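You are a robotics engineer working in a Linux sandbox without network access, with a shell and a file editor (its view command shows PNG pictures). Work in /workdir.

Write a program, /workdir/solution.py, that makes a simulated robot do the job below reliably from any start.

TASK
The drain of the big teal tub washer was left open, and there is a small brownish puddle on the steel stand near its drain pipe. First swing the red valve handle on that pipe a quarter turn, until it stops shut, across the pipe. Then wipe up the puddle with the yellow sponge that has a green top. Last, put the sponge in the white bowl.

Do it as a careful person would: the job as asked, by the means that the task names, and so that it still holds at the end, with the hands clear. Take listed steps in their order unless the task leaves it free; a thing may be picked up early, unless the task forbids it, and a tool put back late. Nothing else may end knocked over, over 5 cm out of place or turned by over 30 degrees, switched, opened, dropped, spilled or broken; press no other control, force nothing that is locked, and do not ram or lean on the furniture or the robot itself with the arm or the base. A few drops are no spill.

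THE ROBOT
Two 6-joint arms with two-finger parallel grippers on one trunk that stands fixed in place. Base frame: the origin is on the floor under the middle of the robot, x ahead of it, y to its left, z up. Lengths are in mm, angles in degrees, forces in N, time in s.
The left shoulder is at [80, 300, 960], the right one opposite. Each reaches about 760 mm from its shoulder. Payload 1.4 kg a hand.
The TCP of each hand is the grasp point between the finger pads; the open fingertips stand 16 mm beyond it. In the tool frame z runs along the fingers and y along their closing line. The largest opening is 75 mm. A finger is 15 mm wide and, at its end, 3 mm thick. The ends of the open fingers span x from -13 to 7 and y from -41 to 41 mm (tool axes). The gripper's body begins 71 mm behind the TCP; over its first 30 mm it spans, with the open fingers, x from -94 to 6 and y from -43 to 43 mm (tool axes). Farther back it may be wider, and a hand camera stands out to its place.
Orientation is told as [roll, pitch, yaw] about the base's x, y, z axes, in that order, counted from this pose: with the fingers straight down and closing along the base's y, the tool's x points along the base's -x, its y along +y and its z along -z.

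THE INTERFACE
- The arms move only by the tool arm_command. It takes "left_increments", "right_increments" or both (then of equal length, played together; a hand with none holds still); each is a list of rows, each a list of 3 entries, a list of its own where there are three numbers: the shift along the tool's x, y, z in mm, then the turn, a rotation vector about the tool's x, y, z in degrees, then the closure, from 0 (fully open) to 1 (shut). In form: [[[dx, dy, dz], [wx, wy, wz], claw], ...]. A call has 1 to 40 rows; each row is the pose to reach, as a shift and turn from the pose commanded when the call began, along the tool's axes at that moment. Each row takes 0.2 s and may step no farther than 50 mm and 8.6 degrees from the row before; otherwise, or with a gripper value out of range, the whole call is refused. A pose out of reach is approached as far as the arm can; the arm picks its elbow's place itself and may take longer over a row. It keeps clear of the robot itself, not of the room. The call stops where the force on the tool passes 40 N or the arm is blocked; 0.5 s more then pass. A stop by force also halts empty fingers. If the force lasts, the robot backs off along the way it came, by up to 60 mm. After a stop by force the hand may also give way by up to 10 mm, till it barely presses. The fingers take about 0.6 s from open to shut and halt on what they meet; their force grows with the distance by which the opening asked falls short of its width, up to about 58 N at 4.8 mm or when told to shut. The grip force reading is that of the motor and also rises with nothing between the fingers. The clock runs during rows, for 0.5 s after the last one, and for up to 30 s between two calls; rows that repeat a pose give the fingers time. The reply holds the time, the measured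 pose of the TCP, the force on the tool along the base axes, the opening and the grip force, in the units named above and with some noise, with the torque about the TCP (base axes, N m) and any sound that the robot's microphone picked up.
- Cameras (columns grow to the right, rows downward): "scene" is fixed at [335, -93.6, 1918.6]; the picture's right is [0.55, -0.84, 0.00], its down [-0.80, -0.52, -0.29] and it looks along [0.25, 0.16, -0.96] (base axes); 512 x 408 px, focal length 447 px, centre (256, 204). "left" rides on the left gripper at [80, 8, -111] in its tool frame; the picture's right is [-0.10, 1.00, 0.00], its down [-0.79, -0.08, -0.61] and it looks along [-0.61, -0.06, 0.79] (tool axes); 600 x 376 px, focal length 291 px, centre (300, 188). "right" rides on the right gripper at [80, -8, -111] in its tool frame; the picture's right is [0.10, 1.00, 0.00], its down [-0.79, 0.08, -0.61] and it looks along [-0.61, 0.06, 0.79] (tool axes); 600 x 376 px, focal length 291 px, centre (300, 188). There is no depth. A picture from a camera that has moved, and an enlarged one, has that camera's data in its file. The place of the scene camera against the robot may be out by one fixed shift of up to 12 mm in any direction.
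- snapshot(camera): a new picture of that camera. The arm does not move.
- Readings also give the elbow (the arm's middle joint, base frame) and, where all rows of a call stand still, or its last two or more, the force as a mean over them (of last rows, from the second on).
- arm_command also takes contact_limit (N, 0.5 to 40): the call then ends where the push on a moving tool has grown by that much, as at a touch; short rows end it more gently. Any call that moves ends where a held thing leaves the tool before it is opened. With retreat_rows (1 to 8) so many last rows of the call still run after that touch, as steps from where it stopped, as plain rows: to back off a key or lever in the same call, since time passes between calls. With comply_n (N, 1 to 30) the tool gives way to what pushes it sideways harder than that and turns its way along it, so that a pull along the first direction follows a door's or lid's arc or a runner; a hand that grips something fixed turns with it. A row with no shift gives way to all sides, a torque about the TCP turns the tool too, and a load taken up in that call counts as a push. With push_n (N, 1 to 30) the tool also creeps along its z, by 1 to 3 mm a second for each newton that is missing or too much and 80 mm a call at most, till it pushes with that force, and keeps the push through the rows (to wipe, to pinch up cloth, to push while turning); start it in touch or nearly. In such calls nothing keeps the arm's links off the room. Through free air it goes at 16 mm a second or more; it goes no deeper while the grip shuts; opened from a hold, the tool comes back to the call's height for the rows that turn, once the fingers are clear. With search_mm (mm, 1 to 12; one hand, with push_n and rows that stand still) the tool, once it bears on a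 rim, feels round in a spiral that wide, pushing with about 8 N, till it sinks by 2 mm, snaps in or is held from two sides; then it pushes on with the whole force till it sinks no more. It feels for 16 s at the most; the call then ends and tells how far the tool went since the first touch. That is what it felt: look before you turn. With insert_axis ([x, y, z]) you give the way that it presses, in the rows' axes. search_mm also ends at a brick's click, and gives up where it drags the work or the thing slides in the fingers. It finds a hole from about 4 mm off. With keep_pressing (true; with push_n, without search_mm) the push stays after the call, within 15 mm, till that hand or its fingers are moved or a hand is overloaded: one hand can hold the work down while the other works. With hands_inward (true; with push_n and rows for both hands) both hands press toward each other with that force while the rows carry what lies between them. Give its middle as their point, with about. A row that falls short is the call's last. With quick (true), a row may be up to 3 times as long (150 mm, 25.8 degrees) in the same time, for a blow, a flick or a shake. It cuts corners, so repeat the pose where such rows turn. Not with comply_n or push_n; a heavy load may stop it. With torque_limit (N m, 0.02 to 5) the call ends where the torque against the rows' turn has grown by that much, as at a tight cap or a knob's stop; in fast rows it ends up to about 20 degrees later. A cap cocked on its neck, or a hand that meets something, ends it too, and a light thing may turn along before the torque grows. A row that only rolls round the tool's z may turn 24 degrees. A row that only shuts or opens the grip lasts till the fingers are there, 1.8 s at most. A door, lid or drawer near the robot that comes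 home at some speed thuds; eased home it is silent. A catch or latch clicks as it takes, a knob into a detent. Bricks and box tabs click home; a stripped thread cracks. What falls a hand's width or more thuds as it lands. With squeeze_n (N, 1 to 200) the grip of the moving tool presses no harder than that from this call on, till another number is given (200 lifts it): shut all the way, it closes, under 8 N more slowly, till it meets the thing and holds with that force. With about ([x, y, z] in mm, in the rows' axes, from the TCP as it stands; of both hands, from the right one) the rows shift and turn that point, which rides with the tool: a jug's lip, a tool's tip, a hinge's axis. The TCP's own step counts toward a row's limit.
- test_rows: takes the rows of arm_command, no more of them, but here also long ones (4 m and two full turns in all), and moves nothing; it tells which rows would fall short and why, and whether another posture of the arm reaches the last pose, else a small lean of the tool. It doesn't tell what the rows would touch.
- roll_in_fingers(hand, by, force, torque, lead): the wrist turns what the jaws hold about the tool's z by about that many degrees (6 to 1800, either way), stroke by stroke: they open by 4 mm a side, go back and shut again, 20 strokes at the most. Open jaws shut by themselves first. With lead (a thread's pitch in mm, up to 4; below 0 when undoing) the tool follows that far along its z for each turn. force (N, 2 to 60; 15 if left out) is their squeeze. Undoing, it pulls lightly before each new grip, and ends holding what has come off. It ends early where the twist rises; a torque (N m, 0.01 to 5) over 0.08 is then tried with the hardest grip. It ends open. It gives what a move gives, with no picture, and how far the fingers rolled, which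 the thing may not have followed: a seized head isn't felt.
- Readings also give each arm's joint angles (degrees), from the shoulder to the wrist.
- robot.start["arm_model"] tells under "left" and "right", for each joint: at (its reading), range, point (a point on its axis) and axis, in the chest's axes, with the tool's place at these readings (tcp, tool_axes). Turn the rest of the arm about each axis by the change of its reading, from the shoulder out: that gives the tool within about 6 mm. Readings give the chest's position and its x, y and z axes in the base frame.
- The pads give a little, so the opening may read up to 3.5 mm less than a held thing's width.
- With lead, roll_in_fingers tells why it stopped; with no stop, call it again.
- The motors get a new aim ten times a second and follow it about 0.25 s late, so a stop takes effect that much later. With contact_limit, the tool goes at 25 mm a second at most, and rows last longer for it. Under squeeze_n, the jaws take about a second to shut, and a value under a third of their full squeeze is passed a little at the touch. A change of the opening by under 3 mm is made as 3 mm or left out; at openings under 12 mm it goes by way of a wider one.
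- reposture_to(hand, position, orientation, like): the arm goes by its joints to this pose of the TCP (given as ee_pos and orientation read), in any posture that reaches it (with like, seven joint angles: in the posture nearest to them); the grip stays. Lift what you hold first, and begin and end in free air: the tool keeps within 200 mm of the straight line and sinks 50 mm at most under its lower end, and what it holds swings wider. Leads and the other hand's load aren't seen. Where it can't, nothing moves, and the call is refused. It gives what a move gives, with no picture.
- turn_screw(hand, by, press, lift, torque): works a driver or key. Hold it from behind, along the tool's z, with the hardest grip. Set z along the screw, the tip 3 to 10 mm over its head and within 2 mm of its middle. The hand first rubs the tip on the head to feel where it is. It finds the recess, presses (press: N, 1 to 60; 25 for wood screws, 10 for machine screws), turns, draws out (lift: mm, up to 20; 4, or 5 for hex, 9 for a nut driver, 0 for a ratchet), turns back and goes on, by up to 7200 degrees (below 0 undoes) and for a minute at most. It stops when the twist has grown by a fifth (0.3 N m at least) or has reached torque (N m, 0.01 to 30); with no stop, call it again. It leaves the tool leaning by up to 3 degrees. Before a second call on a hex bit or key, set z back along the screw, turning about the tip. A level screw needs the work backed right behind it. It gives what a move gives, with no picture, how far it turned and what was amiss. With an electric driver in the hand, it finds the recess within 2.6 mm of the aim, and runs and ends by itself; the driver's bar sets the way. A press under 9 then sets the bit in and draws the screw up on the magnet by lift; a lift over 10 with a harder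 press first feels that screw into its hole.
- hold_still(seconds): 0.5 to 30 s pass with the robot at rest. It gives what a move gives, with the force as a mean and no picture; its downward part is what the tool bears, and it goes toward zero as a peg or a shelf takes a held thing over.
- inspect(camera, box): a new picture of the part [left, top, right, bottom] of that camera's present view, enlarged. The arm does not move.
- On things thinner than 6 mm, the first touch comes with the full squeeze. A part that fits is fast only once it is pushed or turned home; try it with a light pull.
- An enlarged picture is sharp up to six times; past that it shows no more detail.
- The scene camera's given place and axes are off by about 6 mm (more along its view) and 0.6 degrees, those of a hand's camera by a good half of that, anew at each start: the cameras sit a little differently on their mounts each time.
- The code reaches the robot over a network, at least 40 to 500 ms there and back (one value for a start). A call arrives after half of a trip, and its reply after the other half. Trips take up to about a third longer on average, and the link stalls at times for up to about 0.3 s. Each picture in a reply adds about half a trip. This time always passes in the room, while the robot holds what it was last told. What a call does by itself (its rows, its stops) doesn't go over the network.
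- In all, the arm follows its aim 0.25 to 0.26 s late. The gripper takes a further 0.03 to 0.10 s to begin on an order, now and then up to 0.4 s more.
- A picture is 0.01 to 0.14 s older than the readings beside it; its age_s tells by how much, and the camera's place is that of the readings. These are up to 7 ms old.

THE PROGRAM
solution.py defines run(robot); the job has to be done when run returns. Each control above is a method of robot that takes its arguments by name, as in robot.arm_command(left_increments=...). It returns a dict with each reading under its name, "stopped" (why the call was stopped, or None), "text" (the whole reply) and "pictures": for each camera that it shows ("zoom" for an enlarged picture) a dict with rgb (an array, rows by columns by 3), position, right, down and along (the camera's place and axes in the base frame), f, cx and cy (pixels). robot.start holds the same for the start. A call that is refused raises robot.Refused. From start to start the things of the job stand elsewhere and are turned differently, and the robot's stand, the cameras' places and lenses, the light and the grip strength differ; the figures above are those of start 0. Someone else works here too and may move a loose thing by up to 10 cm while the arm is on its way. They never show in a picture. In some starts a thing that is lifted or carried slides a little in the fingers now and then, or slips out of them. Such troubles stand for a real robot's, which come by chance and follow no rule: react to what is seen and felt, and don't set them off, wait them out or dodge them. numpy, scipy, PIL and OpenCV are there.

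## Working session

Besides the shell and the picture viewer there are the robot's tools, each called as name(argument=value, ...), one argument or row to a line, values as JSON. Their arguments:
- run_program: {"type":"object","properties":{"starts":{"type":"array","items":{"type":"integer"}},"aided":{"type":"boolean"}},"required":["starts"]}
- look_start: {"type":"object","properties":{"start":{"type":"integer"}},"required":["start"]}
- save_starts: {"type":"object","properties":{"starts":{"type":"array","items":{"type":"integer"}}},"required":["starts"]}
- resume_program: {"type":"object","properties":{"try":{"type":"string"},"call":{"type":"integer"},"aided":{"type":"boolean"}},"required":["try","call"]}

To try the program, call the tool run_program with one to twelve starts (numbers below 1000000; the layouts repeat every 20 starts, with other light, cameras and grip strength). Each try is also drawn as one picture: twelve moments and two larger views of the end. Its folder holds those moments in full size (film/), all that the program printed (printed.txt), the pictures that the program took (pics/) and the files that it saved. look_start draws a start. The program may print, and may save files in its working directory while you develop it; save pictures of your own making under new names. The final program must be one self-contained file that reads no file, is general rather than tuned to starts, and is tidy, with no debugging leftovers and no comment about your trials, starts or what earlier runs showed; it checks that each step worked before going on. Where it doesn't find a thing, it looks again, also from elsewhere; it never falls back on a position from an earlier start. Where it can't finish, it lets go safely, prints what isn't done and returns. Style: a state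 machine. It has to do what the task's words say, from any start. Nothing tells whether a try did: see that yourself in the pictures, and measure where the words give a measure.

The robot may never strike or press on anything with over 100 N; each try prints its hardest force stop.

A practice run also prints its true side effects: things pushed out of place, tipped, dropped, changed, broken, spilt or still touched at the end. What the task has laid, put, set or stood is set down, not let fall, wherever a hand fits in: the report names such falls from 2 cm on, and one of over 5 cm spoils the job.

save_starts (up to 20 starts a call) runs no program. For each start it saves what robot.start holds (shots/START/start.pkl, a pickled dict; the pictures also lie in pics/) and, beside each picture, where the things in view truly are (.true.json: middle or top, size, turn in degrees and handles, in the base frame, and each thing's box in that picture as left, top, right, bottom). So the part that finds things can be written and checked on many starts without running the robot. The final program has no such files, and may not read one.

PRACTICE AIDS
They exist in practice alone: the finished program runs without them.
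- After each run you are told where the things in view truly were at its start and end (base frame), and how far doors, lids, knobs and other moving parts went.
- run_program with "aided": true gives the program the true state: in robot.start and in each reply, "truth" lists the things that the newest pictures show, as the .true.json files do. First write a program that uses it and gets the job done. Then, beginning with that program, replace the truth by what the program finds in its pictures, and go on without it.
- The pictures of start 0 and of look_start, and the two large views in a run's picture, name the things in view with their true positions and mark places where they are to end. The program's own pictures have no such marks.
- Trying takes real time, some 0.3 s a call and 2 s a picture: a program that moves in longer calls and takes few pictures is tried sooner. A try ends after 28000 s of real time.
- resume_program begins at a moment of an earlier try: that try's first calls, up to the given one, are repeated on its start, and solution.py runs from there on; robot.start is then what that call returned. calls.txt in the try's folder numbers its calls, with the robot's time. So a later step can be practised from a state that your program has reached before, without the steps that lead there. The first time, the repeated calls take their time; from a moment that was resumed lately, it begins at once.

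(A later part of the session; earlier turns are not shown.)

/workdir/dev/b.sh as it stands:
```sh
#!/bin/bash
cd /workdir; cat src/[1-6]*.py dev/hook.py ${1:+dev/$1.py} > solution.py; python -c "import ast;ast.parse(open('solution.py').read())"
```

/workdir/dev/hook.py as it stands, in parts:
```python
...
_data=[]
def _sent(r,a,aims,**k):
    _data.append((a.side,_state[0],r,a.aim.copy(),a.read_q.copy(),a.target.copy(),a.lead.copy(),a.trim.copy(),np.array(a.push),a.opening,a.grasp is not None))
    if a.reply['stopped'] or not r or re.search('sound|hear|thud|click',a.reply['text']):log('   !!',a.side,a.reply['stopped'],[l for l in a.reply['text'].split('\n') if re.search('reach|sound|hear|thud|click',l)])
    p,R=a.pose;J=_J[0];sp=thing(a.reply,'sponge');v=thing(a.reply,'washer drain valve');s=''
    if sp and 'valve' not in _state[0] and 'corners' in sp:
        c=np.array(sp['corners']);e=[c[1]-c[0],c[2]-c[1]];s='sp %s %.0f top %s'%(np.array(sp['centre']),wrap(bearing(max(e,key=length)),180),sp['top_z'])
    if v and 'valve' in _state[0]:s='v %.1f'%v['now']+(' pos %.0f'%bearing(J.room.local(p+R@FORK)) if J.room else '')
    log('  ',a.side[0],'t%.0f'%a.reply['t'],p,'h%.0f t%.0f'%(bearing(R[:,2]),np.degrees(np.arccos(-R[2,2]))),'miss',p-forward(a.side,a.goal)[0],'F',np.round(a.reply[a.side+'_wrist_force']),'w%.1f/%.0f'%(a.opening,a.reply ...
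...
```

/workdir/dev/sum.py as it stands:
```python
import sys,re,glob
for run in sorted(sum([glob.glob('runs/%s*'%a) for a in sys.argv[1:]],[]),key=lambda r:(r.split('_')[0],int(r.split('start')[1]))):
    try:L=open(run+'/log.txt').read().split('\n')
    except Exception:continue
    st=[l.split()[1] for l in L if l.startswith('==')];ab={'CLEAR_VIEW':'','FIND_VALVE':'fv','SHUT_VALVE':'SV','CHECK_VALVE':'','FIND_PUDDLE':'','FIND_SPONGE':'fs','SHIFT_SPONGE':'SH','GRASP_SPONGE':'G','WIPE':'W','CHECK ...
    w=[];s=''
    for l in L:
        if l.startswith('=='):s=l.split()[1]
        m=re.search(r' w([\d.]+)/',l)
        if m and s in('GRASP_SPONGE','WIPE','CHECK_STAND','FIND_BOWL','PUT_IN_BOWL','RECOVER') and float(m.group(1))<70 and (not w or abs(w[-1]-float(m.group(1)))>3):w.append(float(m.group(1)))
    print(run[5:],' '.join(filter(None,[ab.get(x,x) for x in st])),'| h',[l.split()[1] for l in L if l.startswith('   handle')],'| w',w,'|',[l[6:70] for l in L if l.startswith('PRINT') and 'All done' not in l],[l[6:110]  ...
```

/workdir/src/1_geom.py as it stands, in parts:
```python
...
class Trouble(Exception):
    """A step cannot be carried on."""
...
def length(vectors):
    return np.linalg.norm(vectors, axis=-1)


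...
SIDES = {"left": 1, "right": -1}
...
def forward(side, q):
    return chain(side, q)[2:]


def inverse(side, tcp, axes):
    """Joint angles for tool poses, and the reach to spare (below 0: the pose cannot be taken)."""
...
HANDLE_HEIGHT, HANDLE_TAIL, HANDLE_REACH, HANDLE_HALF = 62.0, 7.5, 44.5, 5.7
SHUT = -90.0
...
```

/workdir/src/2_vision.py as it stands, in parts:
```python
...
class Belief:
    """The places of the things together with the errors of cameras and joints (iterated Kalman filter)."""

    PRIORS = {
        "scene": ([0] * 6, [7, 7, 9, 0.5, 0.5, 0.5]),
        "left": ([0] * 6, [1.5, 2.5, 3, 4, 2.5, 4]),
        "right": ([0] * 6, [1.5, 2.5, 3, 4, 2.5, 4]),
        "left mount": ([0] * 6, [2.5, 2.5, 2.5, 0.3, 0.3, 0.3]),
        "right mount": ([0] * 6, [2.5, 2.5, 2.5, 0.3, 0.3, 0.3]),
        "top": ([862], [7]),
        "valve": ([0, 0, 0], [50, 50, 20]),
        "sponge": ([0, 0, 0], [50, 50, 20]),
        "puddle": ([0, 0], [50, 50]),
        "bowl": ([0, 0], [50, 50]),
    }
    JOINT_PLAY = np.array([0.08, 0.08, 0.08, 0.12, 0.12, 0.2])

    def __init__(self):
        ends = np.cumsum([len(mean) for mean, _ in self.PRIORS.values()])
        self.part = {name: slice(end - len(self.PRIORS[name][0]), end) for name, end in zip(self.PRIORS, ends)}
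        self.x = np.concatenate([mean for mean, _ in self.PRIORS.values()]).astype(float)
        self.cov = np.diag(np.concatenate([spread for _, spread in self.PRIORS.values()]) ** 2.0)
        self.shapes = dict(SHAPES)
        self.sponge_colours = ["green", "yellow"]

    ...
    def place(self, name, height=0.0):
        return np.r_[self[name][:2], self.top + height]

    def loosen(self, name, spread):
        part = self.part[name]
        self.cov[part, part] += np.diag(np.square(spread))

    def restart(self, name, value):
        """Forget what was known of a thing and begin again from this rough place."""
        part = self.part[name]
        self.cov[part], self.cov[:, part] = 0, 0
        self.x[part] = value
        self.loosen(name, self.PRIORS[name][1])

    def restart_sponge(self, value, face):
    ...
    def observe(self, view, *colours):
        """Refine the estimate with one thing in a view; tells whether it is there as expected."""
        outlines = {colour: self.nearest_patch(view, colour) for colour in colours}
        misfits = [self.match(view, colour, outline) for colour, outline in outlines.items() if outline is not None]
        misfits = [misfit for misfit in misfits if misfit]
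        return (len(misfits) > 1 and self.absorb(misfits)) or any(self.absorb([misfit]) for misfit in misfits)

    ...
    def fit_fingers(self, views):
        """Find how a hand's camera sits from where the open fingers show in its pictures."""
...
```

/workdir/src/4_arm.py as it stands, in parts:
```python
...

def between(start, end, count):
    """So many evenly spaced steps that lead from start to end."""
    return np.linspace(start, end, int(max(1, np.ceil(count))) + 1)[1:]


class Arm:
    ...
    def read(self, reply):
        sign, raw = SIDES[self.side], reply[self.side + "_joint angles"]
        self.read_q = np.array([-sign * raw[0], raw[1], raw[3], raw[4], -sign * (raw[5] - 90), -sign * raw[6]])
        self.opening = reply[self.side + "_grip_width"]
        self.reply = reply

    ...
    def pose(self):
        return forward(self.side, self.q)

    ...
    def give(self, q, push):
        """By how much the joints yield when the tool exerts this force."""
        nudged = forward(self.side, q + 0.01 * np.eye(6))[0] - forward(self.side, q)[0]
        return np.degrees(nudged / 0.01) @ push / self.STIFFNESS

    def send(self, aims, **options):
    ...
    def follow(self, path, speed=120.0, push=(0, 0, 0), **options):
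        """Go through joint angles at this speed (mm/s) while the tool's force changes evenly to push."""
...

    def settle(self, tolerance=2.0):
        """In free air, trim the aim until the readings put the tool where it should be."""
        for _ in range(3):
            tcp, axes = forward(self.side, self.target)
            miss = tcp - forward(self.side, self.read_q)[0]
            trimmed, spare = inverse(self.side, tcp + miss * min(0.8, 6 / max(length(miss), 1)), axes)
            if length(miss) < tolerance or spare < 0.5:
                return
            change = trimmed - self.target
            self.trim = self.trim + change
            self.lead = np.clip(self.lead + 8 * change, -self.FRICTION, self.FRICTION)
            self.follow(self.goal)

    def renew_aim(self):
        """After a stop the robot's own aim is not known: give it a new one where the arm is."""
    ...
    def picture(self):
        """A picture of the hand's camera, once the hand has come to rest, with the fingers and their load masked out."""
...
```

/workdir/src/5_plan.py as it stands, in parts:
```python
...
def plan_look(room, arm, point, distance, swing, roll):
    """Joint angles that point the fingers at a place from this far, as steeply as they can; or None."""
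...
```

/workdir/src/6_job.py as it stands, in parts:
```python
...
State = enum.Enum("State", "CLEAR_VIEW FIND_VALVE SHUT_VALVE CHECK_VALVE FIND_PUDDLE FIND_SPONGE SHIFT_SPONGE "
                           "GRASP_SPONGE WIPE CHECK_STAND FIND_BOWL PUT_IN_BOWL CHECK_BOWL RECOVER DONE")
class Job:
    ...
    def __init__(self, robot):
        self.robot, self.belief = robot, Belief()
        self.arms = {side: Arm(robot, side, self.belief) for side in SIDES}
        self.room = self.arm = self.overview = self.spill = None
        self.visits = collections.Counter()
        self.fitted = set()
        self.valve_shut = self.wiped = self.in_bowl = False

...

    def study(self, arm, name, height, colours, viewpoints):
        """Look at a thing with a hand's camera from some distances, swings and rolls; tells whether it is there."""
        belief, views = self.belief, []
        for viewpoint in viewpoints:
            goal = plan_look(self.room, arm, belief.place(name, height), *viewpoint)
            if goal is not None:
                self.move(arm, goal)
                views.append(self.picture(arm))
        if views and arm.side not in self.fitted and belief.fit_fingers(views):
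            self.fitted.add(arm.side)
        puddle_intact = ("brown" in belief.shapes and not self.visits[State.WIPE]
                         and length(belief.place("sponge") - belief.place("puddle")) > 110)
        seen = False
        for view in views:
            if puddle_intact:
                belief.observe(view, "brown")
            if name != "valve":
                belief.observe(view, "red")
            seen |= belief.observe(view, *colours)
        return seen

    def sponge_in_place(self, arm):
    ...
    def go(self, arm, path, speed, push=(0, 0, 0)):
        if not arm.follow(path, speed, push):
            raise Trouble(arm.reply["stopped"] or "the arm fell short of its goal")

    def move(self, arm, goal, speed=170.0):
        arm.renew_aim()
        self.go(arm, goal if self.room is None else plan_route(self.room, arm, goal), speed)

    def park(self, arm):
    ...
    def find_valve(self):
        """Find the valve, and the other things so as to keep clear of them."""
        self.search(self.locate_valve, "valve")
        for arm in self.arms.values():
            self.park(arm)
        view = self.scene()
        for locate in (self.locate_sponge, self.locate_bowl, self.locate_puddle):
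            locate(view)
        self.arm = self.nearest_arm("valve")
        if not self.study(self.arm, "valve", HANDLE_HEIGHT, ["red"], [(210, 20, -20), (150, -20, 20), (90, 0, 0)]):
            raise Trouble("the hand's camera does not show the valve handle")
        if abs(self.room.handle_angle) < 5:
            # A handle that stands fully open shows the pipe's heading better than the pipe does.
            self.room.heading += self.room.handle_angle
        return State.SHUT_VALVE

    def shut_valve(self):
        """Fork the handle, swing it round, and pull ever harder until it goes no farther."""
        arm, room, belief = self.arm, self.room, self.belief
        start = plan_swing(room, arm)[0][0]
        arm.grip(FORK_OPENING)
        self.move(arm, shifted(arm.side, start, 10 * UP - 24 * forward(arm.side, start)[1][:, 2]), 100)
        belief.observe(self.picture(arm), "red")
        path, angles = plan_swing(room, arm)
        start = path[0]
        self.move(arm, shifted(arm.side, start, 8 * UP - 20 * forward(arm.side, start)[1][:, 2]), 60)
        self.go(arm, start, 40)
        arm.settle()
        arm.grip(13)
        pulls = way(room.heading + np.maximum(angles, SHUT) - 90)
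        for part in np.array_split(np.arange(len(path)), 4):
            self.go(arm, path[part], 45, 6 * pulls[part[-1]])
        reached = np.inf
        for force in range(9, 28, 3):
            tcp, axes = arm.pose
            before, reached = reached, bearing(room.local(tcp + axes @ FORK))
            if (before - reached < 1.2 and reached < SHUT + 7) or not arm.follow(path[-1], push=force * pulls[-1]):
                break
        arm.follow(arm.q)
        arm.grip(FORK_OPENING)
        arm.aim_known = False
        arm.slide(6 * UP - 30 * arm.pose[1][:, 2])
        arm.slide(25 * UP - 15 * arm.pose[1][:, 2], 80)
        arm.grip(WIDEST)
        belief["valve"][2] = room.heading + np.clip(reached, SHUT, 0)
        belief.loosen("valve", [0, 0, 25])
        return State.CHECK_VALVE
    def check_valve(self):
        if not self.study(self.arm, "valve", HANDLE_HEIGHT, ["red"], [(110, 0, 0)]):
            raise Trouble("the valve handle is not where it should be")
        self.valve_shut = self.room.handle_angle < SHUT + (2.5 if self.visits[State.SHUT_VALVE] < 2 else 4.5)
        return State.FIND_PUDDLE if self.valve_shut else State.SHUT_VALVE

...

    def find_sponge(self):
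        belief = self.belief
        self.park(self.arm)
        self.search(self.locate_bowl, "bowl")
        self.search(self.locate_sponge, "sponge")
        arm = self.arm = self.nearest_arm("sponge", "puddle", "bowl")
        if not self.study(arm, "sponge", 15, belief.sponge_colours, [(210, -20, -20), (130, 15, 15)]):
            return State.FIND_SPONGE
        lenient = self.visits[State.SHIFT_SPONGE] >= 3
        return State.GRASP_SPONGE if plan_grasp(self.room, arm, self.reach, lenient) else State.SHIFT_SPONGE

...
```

```bash
cd /workdir; cat > dev/ed.py <<'E'
def sub(f,a,b):
    import glob
    f=glob.glob('/workdir/src/%s*'%f)[0];s=open(f).read();assert s.count(a)==1,(f,s.count(a),a);open(f,'w').write(s.replace(a,b))
E
python - <<'E'
import sys;sys.path.insert(0,'dev')
from ed import sub
sub(2,'''        "left": ([0] * 6, [1.5, 2.5, 3, 4, 2.5, 4]),
        "right": ([0] * 6, [1.5, 2.5, 3, 4, 2.5, 4]),
        "left mount": ([0] * 6, [2.5, 2.5, 2.5, 0.3, 0.3, 0.3]),
        "right mount": ([0] * 6, [2.5, 2.5, 2.5, 0.3, 0.3, 0.3]),''','''        "left": ([0, 0.5, 0, 0, 0, 0], [0.7, 0.6, 0.8, 1, 0.8, 4]),
        "right": ([0, 0.5, 0, 0, 0, 0], [0.7, 0.6, 0.8, 1, 0.8, 4]),
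        "left mount": ([0] * 6, [3.5, 3, 3.5, 0.35, 0.35, 0.35]),
        "right mount": ([0] * 6, [3.5, 3, 3.5, 0.35, 0.35, 0.35]),''')
sub(2,'''    JOINT_PLAY = np.array([0.08, 0.08, 0.08, 0.12, 0.12, 0.2])
''','''    # The larger part of the joints' errors turns the hand but hardly shifts it: it comes in these patterns.
    JOINT_PATTERNS = np.array([[0, 2.35, -3.85, 5, 0, 0], [1.2, 0, 0, 0, 2.2, 0]])
    JOINT_PLAY = np.array([0.12, 0.12, 0.15, 0.22, 0.22, 0.35])
''')
sub(2,'''        self.x = np.concatenate([mean for mean, _ in self.PRIORS.values()]).astype(float)
        self.cov = np.diag(np.concatenate([spread for _, spread in self.PRIORS.values()]) ** 2.0)
''','''        self.x, self.cov = np.zeros(ends[-1]), np.zeros((ends[-1], ends[-1]))
        for name in self.PRIORS:
            self.restart(name)
''')
sub(2,'''    def restart(self, name, value):
        """Forget what was known of a thing and begin again from this rough place."""
        part = self.part[name]
        self.cov[part], self.cov[:, part] = 0, 0
        self.x[part] = value
        self.loosen(name, self.PRIORS[name][1])
''','''    def restart(self, name, rough=None):
        """Forget what was known of one part and begin again, from a rough value if there is one."""
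        part, (mean, spread) = self.part[name], self.PRIORS[name]
        self.cov[part], self.cov[:, part] = 0, 0
        self.x[part] = mean if rough is None else rough
        self.loosen(name, spread)
        if name in SIDES:
            self.cov[part, part] += self.JOINT_PATTERNS.T @ self.JOINT_PATTERNS
''')
sub(4,'''        nudged = forward(self.side, q + 0.01 * np.eye(6))[0] - forward(self.side, q)[0]
        return np.degrees(nudged / 0.01) @ push / self.STIFFNESS
''','''        return np.degrees(levers(self.side, q)) @ push / self.STIFFNESS
''')
sub(4,'''def between(start''','''def levers(side, q):
    """The TCP's shift for one degree of each joint."""
    return 100 * (forward(side, q + 0.01 * np.eye(6))[0] - forward(side, q)[0])


def between(start''')
sub(4,'''        """In free air, trim the aim until the readings put the tool where it should be."""
        for _ in range(3):
            tcp, axes = forward(self.side, self.target)
            miss = tcp - forward(self.side, self.read_q)[0]
            trimmed, spare = inverse(self.side, tcp + miss * min(0.8, 6 / max(length(miss), 1)), axes)
            if length(miss) < tolerance or spare < 0.5:
                return
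            change = trimmed - self.target
            self.trim = self.trim + change
''','''        """In free air, trim the aim until the readings put the tool where it should be.

        Only the wrist's joints are used, since their friction hardly shows at the tool.
        """
        for _ in range(3):
            miss = forward(self.side, self.target)[0] - forward(self.side, self.read_q)[0]
            lever, change = levers(self.side, self.read_q), np.zeros(6)
            change[3:5] = np.linalg.lstsq(lever[3:5].T, miss, rcond=None)[0].clip(-2.5, 2.5)
            if length(change @ lever) < tolerance:
                return
            self.trim = self.trim + 0.85 * change
''')
sub(4,'''    def settle(self, tolerance=2.0):''','''    def settle(self, tolerance=1.8):''')
sub(6,'''    def study(self, arm, name, height, colours, viewpoints):
        """Look at a thing with a hand's camera from some distances, swings and rolls; tells whether it is there."""
        belief, views = self.belief, []
        for viewpoint in viewpoints:
            goal = plan_look(self.room, arm, belief.place(name, height), *viewpoint)
            if goal is not None:
                self.move(arm, goal)
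                views.append(self.picture(arm))
        if views and arm.side not in self.fitted and belief.fit_fingers(views):
            self.fitted.add(arm.side)
        puddle_intact = ("brown" in belief.shapes and not self.visits[State.WIPE]
                         and length(belief.place("sponge") - belief.place("puddle")) > 110)
        seen = False
        for view in views:
            if puddle_intact:
                belief.observe(view, "brown")
            if name != "valve":
                belief.observe(view, "red")
            seen |= belief.observe(view, *colours)
        return seen
''','''    def study(self, arm, name, viewpoints):
        """Look at the valve or the sponge from some distances, swings and rolls; tells whether the last look fits."""
        belief, views, seen = self.belief, [], False
        puddle_intact = ("brown" in belief.shapes and not self.visits[State.WIPE]
                         and length(belief.place("sponge") - belief.place("puddle")) > 110)
        for viewpoint in viewpoints:
            goal = plan_look(self.room, arm, belief.place(name, HANDLE_HEIGHT if name == "valve" else 15), *viewpoint)
            if goal is None:
                continue
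            self.move(arm, goal)
            views.append(self.picture(arm))
            seen = belief.observe(views[-1], "red")
            if puddle_intact:
                belief.observe(views[-1], "brown")
            if name == "sponge":
                seen = belief.observe(views[-1], *belief.sponge_colours)
        if views and arm.side not in self.fingers_fitted and belief.fit_fingers(views):
            self.fingers_fitted.add(arm.side)
        return seen

    def calibrate(self, arm, viewpoints):
        """Find an arm's errors anew from how its camera shows the valve; tells whether that worked."""
        self.belief.restart(arm.side)
        self.calibrated.add(arm.side)
        return self.study(arm, "valve", viewpoints)
''')
sub(6,'''        self.fitted = set()
''','''        self.calibrated, self.fingers_fitted = set(), set()
''')
sub(6,'''        if not self.study(self.arm, "valve", HANDLE_HEIGHT, ["red"], [(210, 20, -20), (150, -20, 20), (90, 0, 0)]):''','''        if not self.calibrate(self.arm, [(220, 20, -20), (150, -20, 20), (90, 0, 0)]):''')
sub(6,'''        if not self.study(self.arm, "valve", HANDLE_HEIGHT, ["red"], [(110, 0, 0)]):''','''        if not self.study(self.arm, "valve", [(110, 0, 0)]):''')
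sub(6,'''        if not self.study(arm, "sponge", 15, belief.sponge_colours, [(210, -20, -20), (130, 15, 15)]):
            return State.FIND_SPONGE
''','''        if arm.side not in self.calibrated:
            self.calibrate(arm, [(280, 0, -20), (200, 10, 20)])
        if not self.study(arm, "sponge", [(210, -20, -20), (130, 15, 15)]):
            self.calibrated.discard(arm.side)
            return State.FIND_SPONGE
''')
sub(6,'''    def find_sponge(self):
        belief = self.belief
''','''    def find_sponge(self):
''')
sub(6,'''        belief.observe(self.picture(arm), "red")
        path, angles''','''        if not belief.observe(self.picture(arm), "red"):
            raise Trouble("the valve handle is not before the fingers")
        path, angles''')
sub(6,'''            self.go(arm, path[part], 45, 6 * pulls[part[-1]])
''','''            self.go(arm, path[part], 45, 6 * pulls[part[-1]])
            if arm.opening < 13.7 and length(arm.pose[0] - forward(arm.side, arm.goal)[0]) > 14:
                raise Trouble("the fingers have missed the valve handle")
''')
sub(6,'''            if (before - reached < 1.2 and reached < SHUT + 7) or not arm.follow(path[-1], push=force * pulls[-1]):
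                break
''','''            at_stop = reached < SHUT - 22 or (reached < SHUT + 7 and before - reached < 1.2)
            if at_stop or not arm.follow(path[-1], push=force * pulls[-1]):
                break
''')
sub(6,'''    def move(self, arm, goal, speed=170.0):
        arm.renew_aim()
''','''    def move(self, arm, goal, speed=170.0):
        arm.renew_aim()
        arm.trim = np.zeros(6)
''')
E
sed -i 's/def _sent(r,a,aims,\*\*k):/def _sent(r,a,aims,**k):/' dev/hook.py; grep -n "renew_aim\|start_afresh" src/*.py | head -30; dev/b.sh
```

```text
src/4_arm.py:35:        self.start_afresh(aim_known=False)
src/4_arm.py:37:    def start_afresh(self, aim_known):
src/4_arm.py:84:                self.start_afresh(aim_known=False)
src/4_arm.py:90:        self.renew_aim()
src/4_arm.py:120:    def renew_aim(self):
src/4_arm.py:123:            self.start_afresh(aim_known=True)
src/4_arm.py:133:        self.renew_aim()
src/4_arm.py:138:        self.renew_aim()
src/6_job.py:191:        arm.renew_aim()
src/6_job.py:207:        arm.renew_aim()
```

```bash
cd /workdir; python - <<'E'
import sys;sys.path.insert(0,'dev')
from ed import sub
sub(4,'''        Only the wrist's joints are used, since their friction hardly shows at the tool.
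        """
        for _ in range(3):
            miss = forward(self.side, self.target)[0] - forward(self.side, self.read_q)[0]
            lever, change = levers(self.side, self.read_q), np.zeros(6)
            change[3:5] = np.linalg.lstsq(lever[3:5].T, miss, rcond=None)[0].clip(-2.5, 2.5)
            if length(change @ lever) < tolerance:
''','''        Only the wrist's joints are used, since their friction hardly shows at the tool. Height counts most.
        """
        weights = np.array([1, 1, 2])
        for _ in range(3):
            miss = forward(self.side, self.target)[0] - forward(self.side, self.read_q)[0]
            lever, change = levers(self.side, self.read_q), np.zeros(6)
            change[3:5] = np.linalg.lstsq((weights * lever[3:5]).T, weights * miss, rcond=None)[0].clip(-2.5, 2.5)
            if length(change @ lever) < tolerance:
''')
E
dev/b.sh
```

```text
(no output)
```

run_program(
  starts=[3,2,8,10,11,13,14,15,16,18,19,24],
  aided=true,
)

```text
start 3: the program ran to its end; ended at 185 s after 112 calls; force stops 0; side effects: sponge was let fall 3 cm into its place; picture: runs/017_start3/film.png
truly, at the start (base frame, mm): washer drain valve middle [723.0, -180.0, 919.0], turned to 90.0 degrees (shut 0.0, open 90.0); sponge middle [628.0, 84.0, 878.0]; enamel bowl middle [810.0, 204.0, 890.0], turned -89.0 degrees; steel beaker middle [640.0, 500.0, 912.0], turned -180.0 degrees; steel beaker middle [640.0, 630.0, 912.0], turned -90.0 degrees
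truly, at the end (base frame, mm): washer drain valve middle [710.0, -193.0, 919.0], turned to -0.0 degrees (shut 0.0, open 90.0); sponge middle [812.0, 208.0, 895.0]; enamel bowl middle [812.0, 211.0, 890.0], turned -88.0 degrees; steel beaker middle [640.0, 500.0, 912.0], turned -180.0 degrees; steel beaker middle [640.0, 630.0, 912.0], turned -90.0 degrees
truly, parts that move: washer drain valve turns from 0 (shut) to 90 (open) degrees: 90 at the start, -0 to 90 on the way, -0 at the end; washer lid turns from 0 (shut) to 92 (open) degrees: -0 at the start, -0 to -0 on the way, -0 at the end; washer crank turns from 0 (shut) to 360 (open) degrees: 0 at the start, 0 to 0 on the way, 0 at the end; steriliser door turns from 0 (shut) to 105 (open) degrees: 0 at the start, 0 to 0 on the way, -0 at the end; steriliser key slides from 0 (shut) to 3 (open) mm: -0 at the start, -0 to -0 on the way, -0 at the end; backflush valve turns from 0 (shut) to 90 (open) degrees: -0 at the start, -0 to -0 on the way, -0 at the end; filter pump slides from 0 (shut) to 60 (open) mm: -0 at the start, -0 to -0 on the way, -0 at the end
All done.

start 2: the program ran to its end; ended at 183 s after 121 calls; force stops 0; side effects: none; picture: runs/017_start2/film.png
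truly, at the start (base frame, mm): washer drain valve middle [673.0, -80.0, 919.0], turned to 90.0 degrees (shut 0.0, open 90.0); sponge middle [617.0, 246.0, 878.0]; enamel bowl middle [672.0, 446.0, 890.0], turned 149.0 degrees; blue flannel middle [633.0, -572.0, 865.0], its own corners [[533.0, -468.0, 865.0], [527.0, -665.0, 865.0], [726.0, -672.0, 865.0], [731.0, -475.0, 865.0]], 100% lying open; steel beaker middle [590.0, 600.0, 912.0], turned -180.0 degrees; steriliser door middle [834.0, 345.0, 987.0], turned to 0.0 degrees (shut 0.0, open 105.0)
truly, at the end (base frame, mm): washer drain valve middle [660.0, -93.0, 919.0], turned to -0.0 degrees (shut 0.0, open 90.0); sponge middle [675.0, 443.0, 895.0]; enamel bowl middle [672.0, 446.0, 890.0], turned 150.0 degrees; steel beaker middle [590.0, 600.0, 912.0], turned -180.0 degrees; steel beaker middle [590.0, 730.0, 912.0], turned -90.0 degrees
truly, parts that move: washer drain valve turns from 0 (shut) to 90 (open) degrees: 90 at the start, -0 to 90 on the way, -0 at the end; steriliser door turns from 0 (shut) to 105 (open) degrees: 0 at the start, 0 to 0 on the way, 0 at the end; washer lid turns from 0 (shut) to 92 (open) degrees: -0 at the start, -0 to -0 on the way, -0 at the end; washer crank turns from 0 (shut) to 360 (open) degrees: 0 at the start, 0 to 0 on the way, 0 at the end; steriliser key slides from 0 (shut) to 3 (open) mm: -0 at the start, -0 to -0 on the way, -0 at the end; backflush valve turns from 0 (shut) to 90 (open) degrees: -0 at the start, -0 to -0 on the way, -0 at the end; filter pump slides from 0 (shut) to 60 (open) mm: -0 at the start, -0 to -0 on the way, -0 at the end
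All done.

start 8: the program ran to its end; ended at 147 s after 98 calls; force stops 0; side effects: none; picture: runs/017_start8/film.png
truly, at the start (base frame, mm): washer drain valve middle [673.0, -130.0, 919.0], turned to 90.0 degrees (shut 0.0, open 90.0); sponge middle [601.0, 148.0, 878.0]; enamel bowl middle [641.0, 391.0, 890.0], turned -123.0 degrees; steel beaker middle [590.0, 550.0, 912.0], turned -180.0 degrees; blue flannel middle [633.0, -622.0, 865.0], its own corners [[533.0, -518.0, 865.0], [527.0, -715.0, 865.0], [726.0, -722.0, 865.0], [731.0, -525.0, 865.0]], 100% lying open; steel beaker middle [590.0, 680.0, 912.0], turned -90.0 degrees; steriliser door middle [834.0, 295.0, 987.0], turned to 0.0 degrees (shut 0.0, open 105.0)
truly, at the end (base frame, mm): washer drain valve middle [660.0, -143.0, 919.0], turned to -0.0 degrees (shut 0.0, open 90.0); sponge middle [636.0, 390.0, 896.0]; enamel bowl middle [641.0, 391.0, 890.0], turned -123.0 degrees; steel beaker middle [590.0, 550.0, 912.0], turned -180.0 degrees; steel beaker middle [590.0, 680.0, 912.0], turned -90.0 degrees; blue flannel middle [633.0, -622.0, 865.0], its own corners [[533.0, -518.0, 865.0], [527.0, -715.0, 865.0], [726.0, -722.0, 865.0], [731.0, -525.0, 865.0]], 100% lying open
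truly, parts that move: washer drain valve turns from 0 (shut) to 90 (open) degrees: 90 at the start, -0 to 90 on the way, -0 at the end; steriliser door turns from 0 (shut) to 105 (open) degrees: 0 at the start, 0 to 0 on the way, 0 at the end; washer lid turns from 0 (shut) to 92 (open) degrees: -0 at the start, -0 to -0 on the way, -0 at the end; washer crank turns from 0 (shut) to 360 (open) degrees: 0 at the start, 0 to 0 on the way, 0 at the end; steriliser key slides from 0 (shut) to 3 (open) mm: -0 at the start, -0 to -0 on the way, -0 at the end; backflush valve turns from 0 (shut) to 90 (open) degrees: -0 at the start, -0 to -0 on the way, -0 at the end; filter pump slides from 0 (shut) to 60 (open) mm: -0 at the start, -0 to -0 on the way, -0 at the end
All done.

start 10: the program ran to its end; ended at 197 s after 121 calls; force stops 0; side effects: none; picture: runs/017_start10/film.png
truly, at the start (base frame, mm): washer drain valve middle [623.0, -130.0, 919.0], turned to 90.0 degrees (shut 0.0, open 90.0); sponge middle [648.0, 167.0, 878.0]; enamel bowl middle [655.0, 406.0, 890.0], turned -29.0 degrees; steel beaker middle [540.0, 550.0, 912.0], turned -180.0 degrees; blue flannel middle [583.0, -622.0, 865.0], its own corners [[483.0, -518.0, 865.0], [477.0, -715.0, 865.0], [676.0, -722.0, 865.0], [681.0, -525.0, 865.0]], 100% lying open; steriliser door middle [784.0, 295.0, 987.0], turned to 0.0 degrees (shut 0.0, open 105.0); steel beaker middle [540.0, 680.0, 912.0], turned -90.0 degrees; washing tablet middle [780.0, 100.0, 869.0], turned -90.0 degrees
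truly, at the end (base frame, mm): washer drain valve middle [610.0, -143.0, 919.0], turned to -0.0 degrees (shut 0.0, open 90.0); sponge middle [652.0, 405.0, 895.0]; enamel bowl middle [655.0, 406.0, 890.0], turned -29.0 degrees; steel beaker middle [540.0, 550.0, 912.0], turned -180.0 degrees; steel beaker middle [540.0, 680.0, 912.0], turned -90.0 degrees
truly, parts that move: washer drain valve turns from 0 (shut) to 90 (open) degrees: 90 at the start, -0 to 90 on the way, -0 at the end; steriliser door turns from 0 (shut) to 105 (open) degrees: 0 at the start, 0 to 0 on the way, 0 at the end; washer lid turns from 0 (shut) to 92 (open) degrees: -0 at the start, -0 to -0 on the way, -0 at the end; washer crank turns from 0 (shut) to 360 (open) degrees: 0 at the start, 0 to 0 on the way, 0 at the end; steriliser key slides from 0 (shut) to 3 (open) mm: -0 at the start, -0 to -0 on the way, -0 at the end; backflush valve turns from 0 (shut) to 90 (open) degrees: -0 at the start, -0 to -0 on the way, -0 at the end; filter pump slides from 0 (shut) to 60 (open) mm: -0 at the start, -0 to -0 on the way, -0 at the end
All done.

start 11: the program ran to its end; ended at 181 s after 122 calls; force stops 0; side effects: none; picture: runs/017_start11/film.png
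truly, at the start (base frame, mm): washer drain valve middle [673.0, -130.0, 919.0], turned to 90.0 degrees (shut 0.0, open 90.0); sponge middle [711.0, 119.0, 878.0]; enamel bowl middle [646.0, 357.0, 890.0], turned 104.0 degrees; steel beaker middle [590.0, 550.0, 912.0], turned -180.0 degrees; blue flannel middle [633.0, -622.0, 865.0], its own corners [[533.0, -518.0, 865.0], [527.0, -715.0, 865.0], [726.0, -722.0, 865.0], [731.0, -525.0, 865.0]], 100% lying open; steel beaker middle [590.0, 680.0, 912.0], turned -90.0 degrees; steriliser door middle [834.0, 295.0, 987.0], turned to 0.0 degrees (shut 0.0, open 105.0)
truly, at the end (base frame, mm): washer drain valve middle [660.0, -143.0, 919.0], turned to -0.0 degrees (shut 0.0, open 90.0); sponge middle [647.0, 356.0, 895.0]; enamel bowl middle [646.0, 357.0, 890.0], turned 104.0 degrees; steel beaker middle [590.0, 550.0, 912.0], turned -180.0 degrees; steel beaker middle [590.0, 680.0, 912.0], turned -90.0 degrees; blue flannel middle [633.0, -622.0, 865.0], its own corners [[533.0, -518.0, 865.0], [527.0, -715.0, 865.0], [726.0, -722.0, 865.0], [731.0, -525.0, 865.0]], 100% lying open
truly, parts that move: washer drain valve turns from 0 (shut) to 90 (open) degrees: 90 at the start, -0 to 90 on the way, -0 at the end; steriliser door turns from 0 (shut) to 105 (open) degrees: 0 at the start, 0 to 0 on the way, 0 at the end; washer lid turns from 0 (shut) to 92 (open) degrees: -0 at the start, -0 to -0 on the way, -0 at the end; washer crank turns from 0 (shut) to 360 (open) degrees: 0 at the start, 0 to 0 on the way, 0 at the end; steriliser key slides from 0 (shut) to 3 (open) mm: -0 at the start, -0 to -0 on the way, -0 at the end; backflush valve turns from 0 (shut) to 90 (open) degrees: -0 at the start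, -0 to -0 on the way, -0 at the end; filter pump slides from 0 (shut) to 60 (open) mm: -0 at the start, -0 to -0 on the way, -0 at the end
All done.

start 13: the program ran to its end; ended at 173 s after 102 calls; force stops 0; side effects: none; picture: runs/017_start13/film.png
truly, at the start (base frame, mm): washer drain valve middle [673.0, -180.0, 919.0], turned to 90.0 degrees (shut 0.0, open 90.0); sponge middle [539.0, 128.0, 878.0]; enamel bowl middle [723.0, 270.0, 890.0], turned -35.0 degrees; steel beaker middle [590.0, 500.0, 912.0], turned -180.0 degrees; steel beaker middle [590.0, 630.0, 912.0], turned -90.0 degrees; blue flannel middle [633.0, -672.0, 865.0], its own corners [[533.0, -568.0, 865.0], [527.0, -765.0, 865.0], [726.0, -772.0, 865.0], [731.0, -575.0, 865.0]], 100% lying open
truly, at the end (base frame, mm): washer drain valve middle [660.0, -193.0, 919.0], turned to -0.0 degrees (shut 0.0, open 90.0); sponge middle [723.0, 268.0, 894.0]; enamel bowl middle [723.0, 270.0, 890.0], turned -35.0 degrees; steel beaker middle [590.0, 500.0, 912.0], turned -180.0 degrees; steel beaker middle [590.0, 630.0, 912.0], turned -90.0 degrees; blue flannel middle [633.0, -672.0, 865.0], its own corners [[533.0, -568.0, 865.0], [527.0, -765.0, 865.0], [726.0, -772.0, 865.0], [731.0, -575.0, 865.0]], 100% lying open
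truly, parts that move: washer drain valve turns from 0 (shut) to 90 (open) degrees: 90 at the start, -0 to 90 on the way, -0 at the end; steriliser door turns from 0 (shut) to 105 (open) degrees: 0 at the start, 0 to 0 on the way, 0 at the end; washer lid turns from 0 (shut) to 92 (open) degrees: -0 at the start, -0 to -0 on the way, -0 at the end; washer crank turns from 0 (shut) to 360 (open) degrees: 0 at the start, 0 to 0 on the way, 0 at the end; steriliser key slides from 0 (shut) to 3 (open) mm: -0 at the start, -0 to -0 on the way, -0 at the end; backflush valve turns from 0 (shut) to 90 (open) degrees: -0 at the start, -0 to -0 on the way, -0 at the end; filter pump slides from 0 (shut) to 60 (open) mm: -0 at the start, -0 to -0 on the way, -0 at the end
All done.

start 14: the program ran to its end; ended at 196 s after 119 calls; force stops 0; side effects: none; picture: runs/017_start14/film.png
truly, at the start (base frame, mm): washer drain valve middle [673.0, -230.0, 919.0], turned to 90.0 degrees (shut 0.0, open 90.0); sponge middle [625.0, 97.0, 878.0]; enamel bowl middle [660.0, 270.0, 890.0], turned -156.0 degrees; steel beaker middle [590.0, 450.0, 912.0], turned -180.0 degrees; steel beaker middle [590.0, 580.0, 912.0], turned -90.0 degrees
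truly, at the end (base frame, mm): washer drain valve middle [660.0, -243.0, 919.0], turned to -0.0 degrees (shut 0.0, open 90.0); sponge middle [658.0, 268.0, 894.0]; enamel bowl middle [660.0, 270.0, 890.0], turned -155.0 degrees; steel beaker middle [590.0, 450.0, 912.0], turned -180.0 degrees; steel beaker middle [590.0, 580.0, 912.0], turned -90.0 degrees
truly, parts that move: washer drain valve turns from 0 (shut) to 90 (open) degrees: 90 at the start, -0 to 90 on the way, -0 at the end; washer lid turns from 0 (shut) to 92 (open) degrees: -0 at the start, -0 to -0 on the way, -0 at the end; steriliser door turns from 0 (shut) to 105 (open) degrees: 0 at the start, 0 to 0 on the way, 0 at the end; steriliser key slides from 0 (shut) to 3 (open) mm: -0 at the start, -0 to -0 on the way, -0 at the end; backflush valve turns from 0 (shut) to 90 (open) degrees: -0 at the start, -0 to -0 on the way, -0 at the end; filter pump slides from 0 (shut) to 60 (open) mm: -0 at the start, -0 to -0 on the way, -0 at the end
All done.

start 15: the program ran to its end; ended at 193 s after 106 calls; force stops 0; side effects: none; picture: runs/017_start15/film.png
truly, at the start (base frame, mm): washer drain valve middle [673.0, -80.0, 919.0], turned to 90.0 degrees (shut 0.0, open 90.0); sponge middle [564.0, 238.0, 878.0]; enamel bowl middle [730.0, 355.0, 890.0], turned -145.0 degrees; steel beaker middle [590.0, 600.0, 912.0], turned -180.0 degrees; blue flannel middle [633.0, -572.0, 865.0], its own corners [[533.0, -468.0, 865.0], [527.0, -665.0, 865.0], [726.0, -672.0, 865.0], [731.0, -475.0, 865.0]], 100% lying open
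truly, at the end (base frame, mm): washer drain valve middle [660.0, -93.0, 919.0], turned to -0.0 degrees (shut 0.0, open 90.0); sponge middle [734.0, 353.0, 897.0]; enamel bowl middle [730.0, 355.0, 890.0], turned -145.0 degrees; steel beaker middle [590.0, 600.0, 912.0], turned -180.0 degrees; blue flannel middle [633.0, -572.0, 865.0], its own corners [[533.0, -468.0, 865.0], [527.0, -665.0, 865.0], [726.0, -672.0, 865.0], [731.0, -475.0, 865.0]], 100% lying open; steel beaker middle [590.0, 730.0, 912.0], turned -90.0 degrees
truly, parts that move: washer drain valve turns from 0 (shut) to 90 (open) degrees: 90 at the start, -0 to 90 on the way, -0 at the end; steriliser door turns from 0 (shut) to 105 (open) degrees: 0 at the start, 0 to 0 on the way, 0 at the end; washer lid turns from 0 (shut) to 92 (open) degrees: -0 at the start, -0 to -0 on the way, -0 at the end; washer crank turns from 0 (shut) to 360 (open) degrees: 0 at the start, 0 to 0 on the way, 0 at the end; steriliser key slides from 0 (shut) to 3 (open) mm: -0 at the start, -0 to -0 on the way, -0 at the end; backflush valve turns from 0 (shut) to 90 (open) degrees: -0 at the start, -0 to -0 on the way, -0 at the end; filter pump slides from 0 (shut) to 60 (open) mm: -0 at the start, -0 to -0 on the way, -0 at the end
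All done.

start 16: the program ran to its end; ended at 186 s after 97 calls; force stops 0; side effects: none; picture: runs/017_start16/film.png
truly, at the start (base frame, mm): washer drain valve middle [623.0, -130.0, 919.0], turned to 90.0 degrees (shut 0.0, open 90.0); sponge middle [527.0, 245.0, 878.0]; enamel bowl middle [646.0, 396.0, 890.0], turned 104.0 degrees; steel beaker middle [540.0, 550.0, 912.0], turned -180.0 degrees; blue flannel middle [583.0, -622.0, 865.0], its own corners [[483.0, -518.0, 865.0], [477.0, -715.0, 865.0], [676.0, -722.0, 865.0], [681.0, -525.0, 865.0]], 100% lying open; steriliser door middle [784.0, 295.0, 987.0], turned to 0.0 degrees (shut 0.0, open 105.0); steel beaker middle [540.0, 680.0, 912.0], turned -90.0 degrees; washing tablet middle [780.0, 100.0, 869.0], turned -90.0 degrees
truly, at the end (base frame, mm): washer drain valve middle [610.0, -143.0, 919.0], turned to -0.0 degrees (shut 0.0, open 90.0); sponge middle [646.0, 393.0, 895.0]; enamel bowl middle [646.0, 396.0, 890.0], turned 104.0 degrees; steel beaker middle [540.0, 550.0, 912.0], turned -180.0 degrees; steel beaker middle [540.0, 680.0, 912.0], turned -90.0 degrees; blue flannel middle [583.0, -622.0, 865.0], its own corners [[483.0, -518.0, 865.0], [477.0, -715.0, 865.0], [676.0, -722.0, 865.0], [681.0, -525.0, 865.0]], 100% lying open
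truly, parts that move: washer drain valve turns from 0 (shut) to 90 (open) degrees: 90 at the start, -0 to 90 on the way, -0 at the end; steriliser door turns from 0 (shut) to 105 (open) degrees: 0 at the start, 0 to 0 on the way, 0 at the end; washer lid turns from 0 (shut) to 92 (open) degrees: -0 at the start, -0 to -0 on the way, -0 at the end; washer crank turns from 0 (shut) to 360 (open) degrees: 0 at the start, 0 to 0 on the way, 0 at the end; steriliser key slides from 0 (shut) to 3 (open) mm: -0 at the start, -0 to -0 on the way, -0 at the end; backflush valve turns from 0 (shut) to 90 (open) degrees: -0 at the start, -0 to -0 on the way, -0 at the end; filter pump slides from 0 (shut) to 60 (open) mm: -0 at the start, -0 to -0 on the way, -0 at the end
All done.

start 18: the program ran to its end; ended at 232 s after 127 calls; force stops 0; side effects: none; picture: runs/017_start18/film.png
truly, at the start (base frame, mm): washer drain valve middle [623.0, -130.0, 919.0], turned to 90.0 degrees (shut 0.0, open 90.0); sponge middle [698.0, 227.0, 878.0]; enamel bowl middle [516.0, 334.0, 890.0], turned 157.0 degrees; steel beaker middle [540.0, 550.0, 912.0], turned -180.0 degrees; blue flannel middle [583.0, -622.0, 865.0], its own corners [[483.0, -518.0, 865.0], [477.0, -715.0, 865.0], [676.0, -722.0, 865.0], [681.0, -525.0, 865.0]], 100% lying open; steel beaker middle [540.0, 680.0, 912.0], turned -90.0 degrees
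truly, at the end (base frame, mm): washer drain valve middle [610.0, -143.0, 919.0], turned to -0.0 degrees (shut 0.0, open 90.0); sponge middle [513.0, 331.0, 897.0]; enamel bowl middle [517.0, 334.0, 890.0], turned 157.0 degrees; steel beaker middle [540.0, 550.0, 912.0], turned -180.0 degrees; steel beaker middle [540.0, 680.0, 912.0], turned -90.0 degrees; blue flannel middle [583.0, -622.0, 865.0], its own corners [[483.0, -518.0, 865.0], [477.0, -715.0, 865.0], [676.0, -722.0, 865.0], [681.0, -525.0, 865.0]], 100% lying open
truly, parts that move: washer drain valve turns from 0 (shut) to 90 (open) degrees: 90 at the start, -0 to 90 on the way, -0 at the end; washer lid turns from 0 (shut) to 92 (open) degrees: -0 at the start, -0 to -0 on the way, -0 at the end; washer crank turns from 0 (shut) to 360 (open) degrees: 0 at the start, 0 to 0 on the way, 0 at the end; steriliser door turns from 0 (shut) to 105 (open) degrees: 0 at the start, 0 to 0 on the way, 0 at the end; steriliser key slides from 0 (shut) to 3 (open) mm: -0 at the start, -0 to -0 on the way, -0 at the end; backflush valve turns from 0 (shut) to 90 (open) degrees: -0 at the start, -0 to -0 on the way, -0 at the end; filter pump slides from 0 (shut) to 60 (open) mm: -0 at the start, -0 to -0 on the way, -0 at the end
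All done.

start 19: the program ran to its end; ended at 169 s after 97 calls; force stops 0; side effects: none; picture: runs/017_start19/film.png
truly, at the start (base frame, mm): washer drain valve middle [623.0, -280.0, 919.0], turned to 90.0 degrees (shut 0.0, open 90.0); sponge middle [576.0, 66.0, 878.0]; enamel bowl middle [697.0, 221.0, 890.0], turned 174.0 degrees; steel beaker middle [540.0, 400.0, 912.0], turned -180.0 degrees; steel beaker middle [540.0, 530.0, 912.0], turned -90.0 degrees; steriliser door middle [784.0, 145.0, 987.0], turned to 0.0 degrees (shut 0.0, open 105.0)
truly, at the end (base frame, mm): washer drain valve middle [610.0, -293.0, 919.0], turned to -0.0 degrees (shut 0.0, open 90.0); sponge middle [697.0, 219.0, 895.0]; enamel bowl middle [697.0, 221.0, 890.0], turned 174.0 degrees; steel beaker middle [540.0, 400.0, 912.0], turned -180.0 degrees; steel beaker middle [540.0, 530.0, 912.0], turned -90.0 degrees
truly, parts that move: washer drain valve turns from 0 (shut) to 90 (open) degrees: 90 at the start, -0 to 90 on the way, -0 at the end; steriliser door turns from 0 (shut) to 105 (open) degrees: 0 at the start, 0 to 0 on the way, 0 at the end; washer lid turns from 0 (shut) to 92 (open) degrees: -0 at the start, -0 to -0 on the way, -0 at the end; washer crank turns from 0 (shut) to 360 (open) degrees: 0 at the start, 0 to 0 on the way, 0 at the end; steriliser key slides from 0 (shut) to 3 (open) mm: -0 at the start, -0 to -0 on the way, -0 at the end; backflush valve turns from 0 (shut) to 90 (open) degrees: -0 at the start, -0 to -0 on the way, -0 at the end; filter pump slides from 0 (shut) to 60 (open) mm: -0 at the start, -0 to -0 on the way, -0 at the end
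All done.

start 24: the program ran to its end; ended at 200 s after 129 calls; force stops 0; side effects: none; picture: runs/017_start24/film.png
truly, at the start (base frame, mm): washer drain valve middle [723.0, -80.0, 919.0], turned to 90.0 degrees (shut 0.0, open 90.0); sponge middle [584.0, 156.0, 878.0]; enamel bowl middle [790.0, 362.0, 890.0], turned 169.0 degrees; steel beaker middle [640.0, 600.0, 912.0], turned -180.0 degrees; blue flannel middle [683.0, -572.0, 865.0], its own corners [[583.0, -468.0, 865.0], [577.0, -665.0, 865.0], [776.0, -672.0, 865.0], [781.0, -475.0, 865.0]], 100% lying open
truly, at the end (base frame, mm): washer drain valve middle [710.0, -93.0, 919.0], turned to -0.0 degrees (shut 0.0, open 90.0); sponge middle [787.0, 361.0, 894.0]; enamel bowl middle [790.0, 362.0, 890.0], turned 169.0 degrees; steel beaker middle [640.0, 600.0, 912.0], turned -180.0 degrees; blue flannel middle [683.0, -572.0, 865.0], its own corners [[583.0, -468.0, 865.0], [577.0, -665.0, 865.0], [776.0, -672.0, 865.0], [781.0, -475.0, 865.0]], 100% lying open
truly, parts that move: washer drain valve turns from 0 (shut) to 90 (open) degrees: 90 at the start, -0 to 90 on the way, -0 at the end; washer lid turns from 0 (shut) to 92 (open) degrees: -0 at the start, -0 to -0 on the way, -0 at the end; washer crank turns from 0 (shut) to 360 (open) degrees: 0 at the start, 0 to 0 on the way, 0 at the end; steriliser door turns from 0 (shut) to 105 (open) degrees: 0 at the start, 0 to 0 on the way, 0 at the end; steriliser key slides from 0 (shut) to 3 (open) mm: -0 at the start, -0 to -0 on the way, -0 at the end; backflush valve turns from 0 (shut) to 90 (open) degrees: -0 at the start, -0 to -0 on the way, -0 at the end; filter pump slides from 0 (shut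) to 60 (open) mm: -0 at the start, -0 to -0 on the way, -0 at the end
All done.
```

```bash
cd /workdir; python dev/sum.py 017
```

```text
017_start2 fv SV fs G W P cb | h ['-90.9'] | w [35.6] | [] []
017_start3 fv SV fs G W P P cb | h ['-90.8'] | w [30.4] | [] []
017_start8 fv SV fs G W P cb | h ['-91.4'] | w [34.4] | [] []
017_start10 fv SV fs G W P cb | h ['-91.0'] | w [36.6] | [] []
017_start11 fv SV fs SH fs G W P cb | h ['-89.8'] | w [34.0] | [] []
017_start13 fv SV fs G W P cb | h ['-89.2'] | w [34.4] | [] []
017_start14 fv SV fs SH fs G W P cb | h ['-90.7'] | w [36.0] | [] []
017_start15 fv SV fs G W P cb | h ['-92.1'] | w [34.8] | [] []
017_start16 fv SV fs G W P cb | h ['-91.4'] | w [35.6] | [] []
017_start18 fv SV fs G W W W W P cb | h ['-90.8'] | w [34.9] | [] []
017_start19 fv SV fs G W P cb | h ['-90.4'] | w [40.0] | [] []
017_start24 fv SV fs SH fs G W P P cb | h ['-91.1'] | w [34.5] | [] []
```

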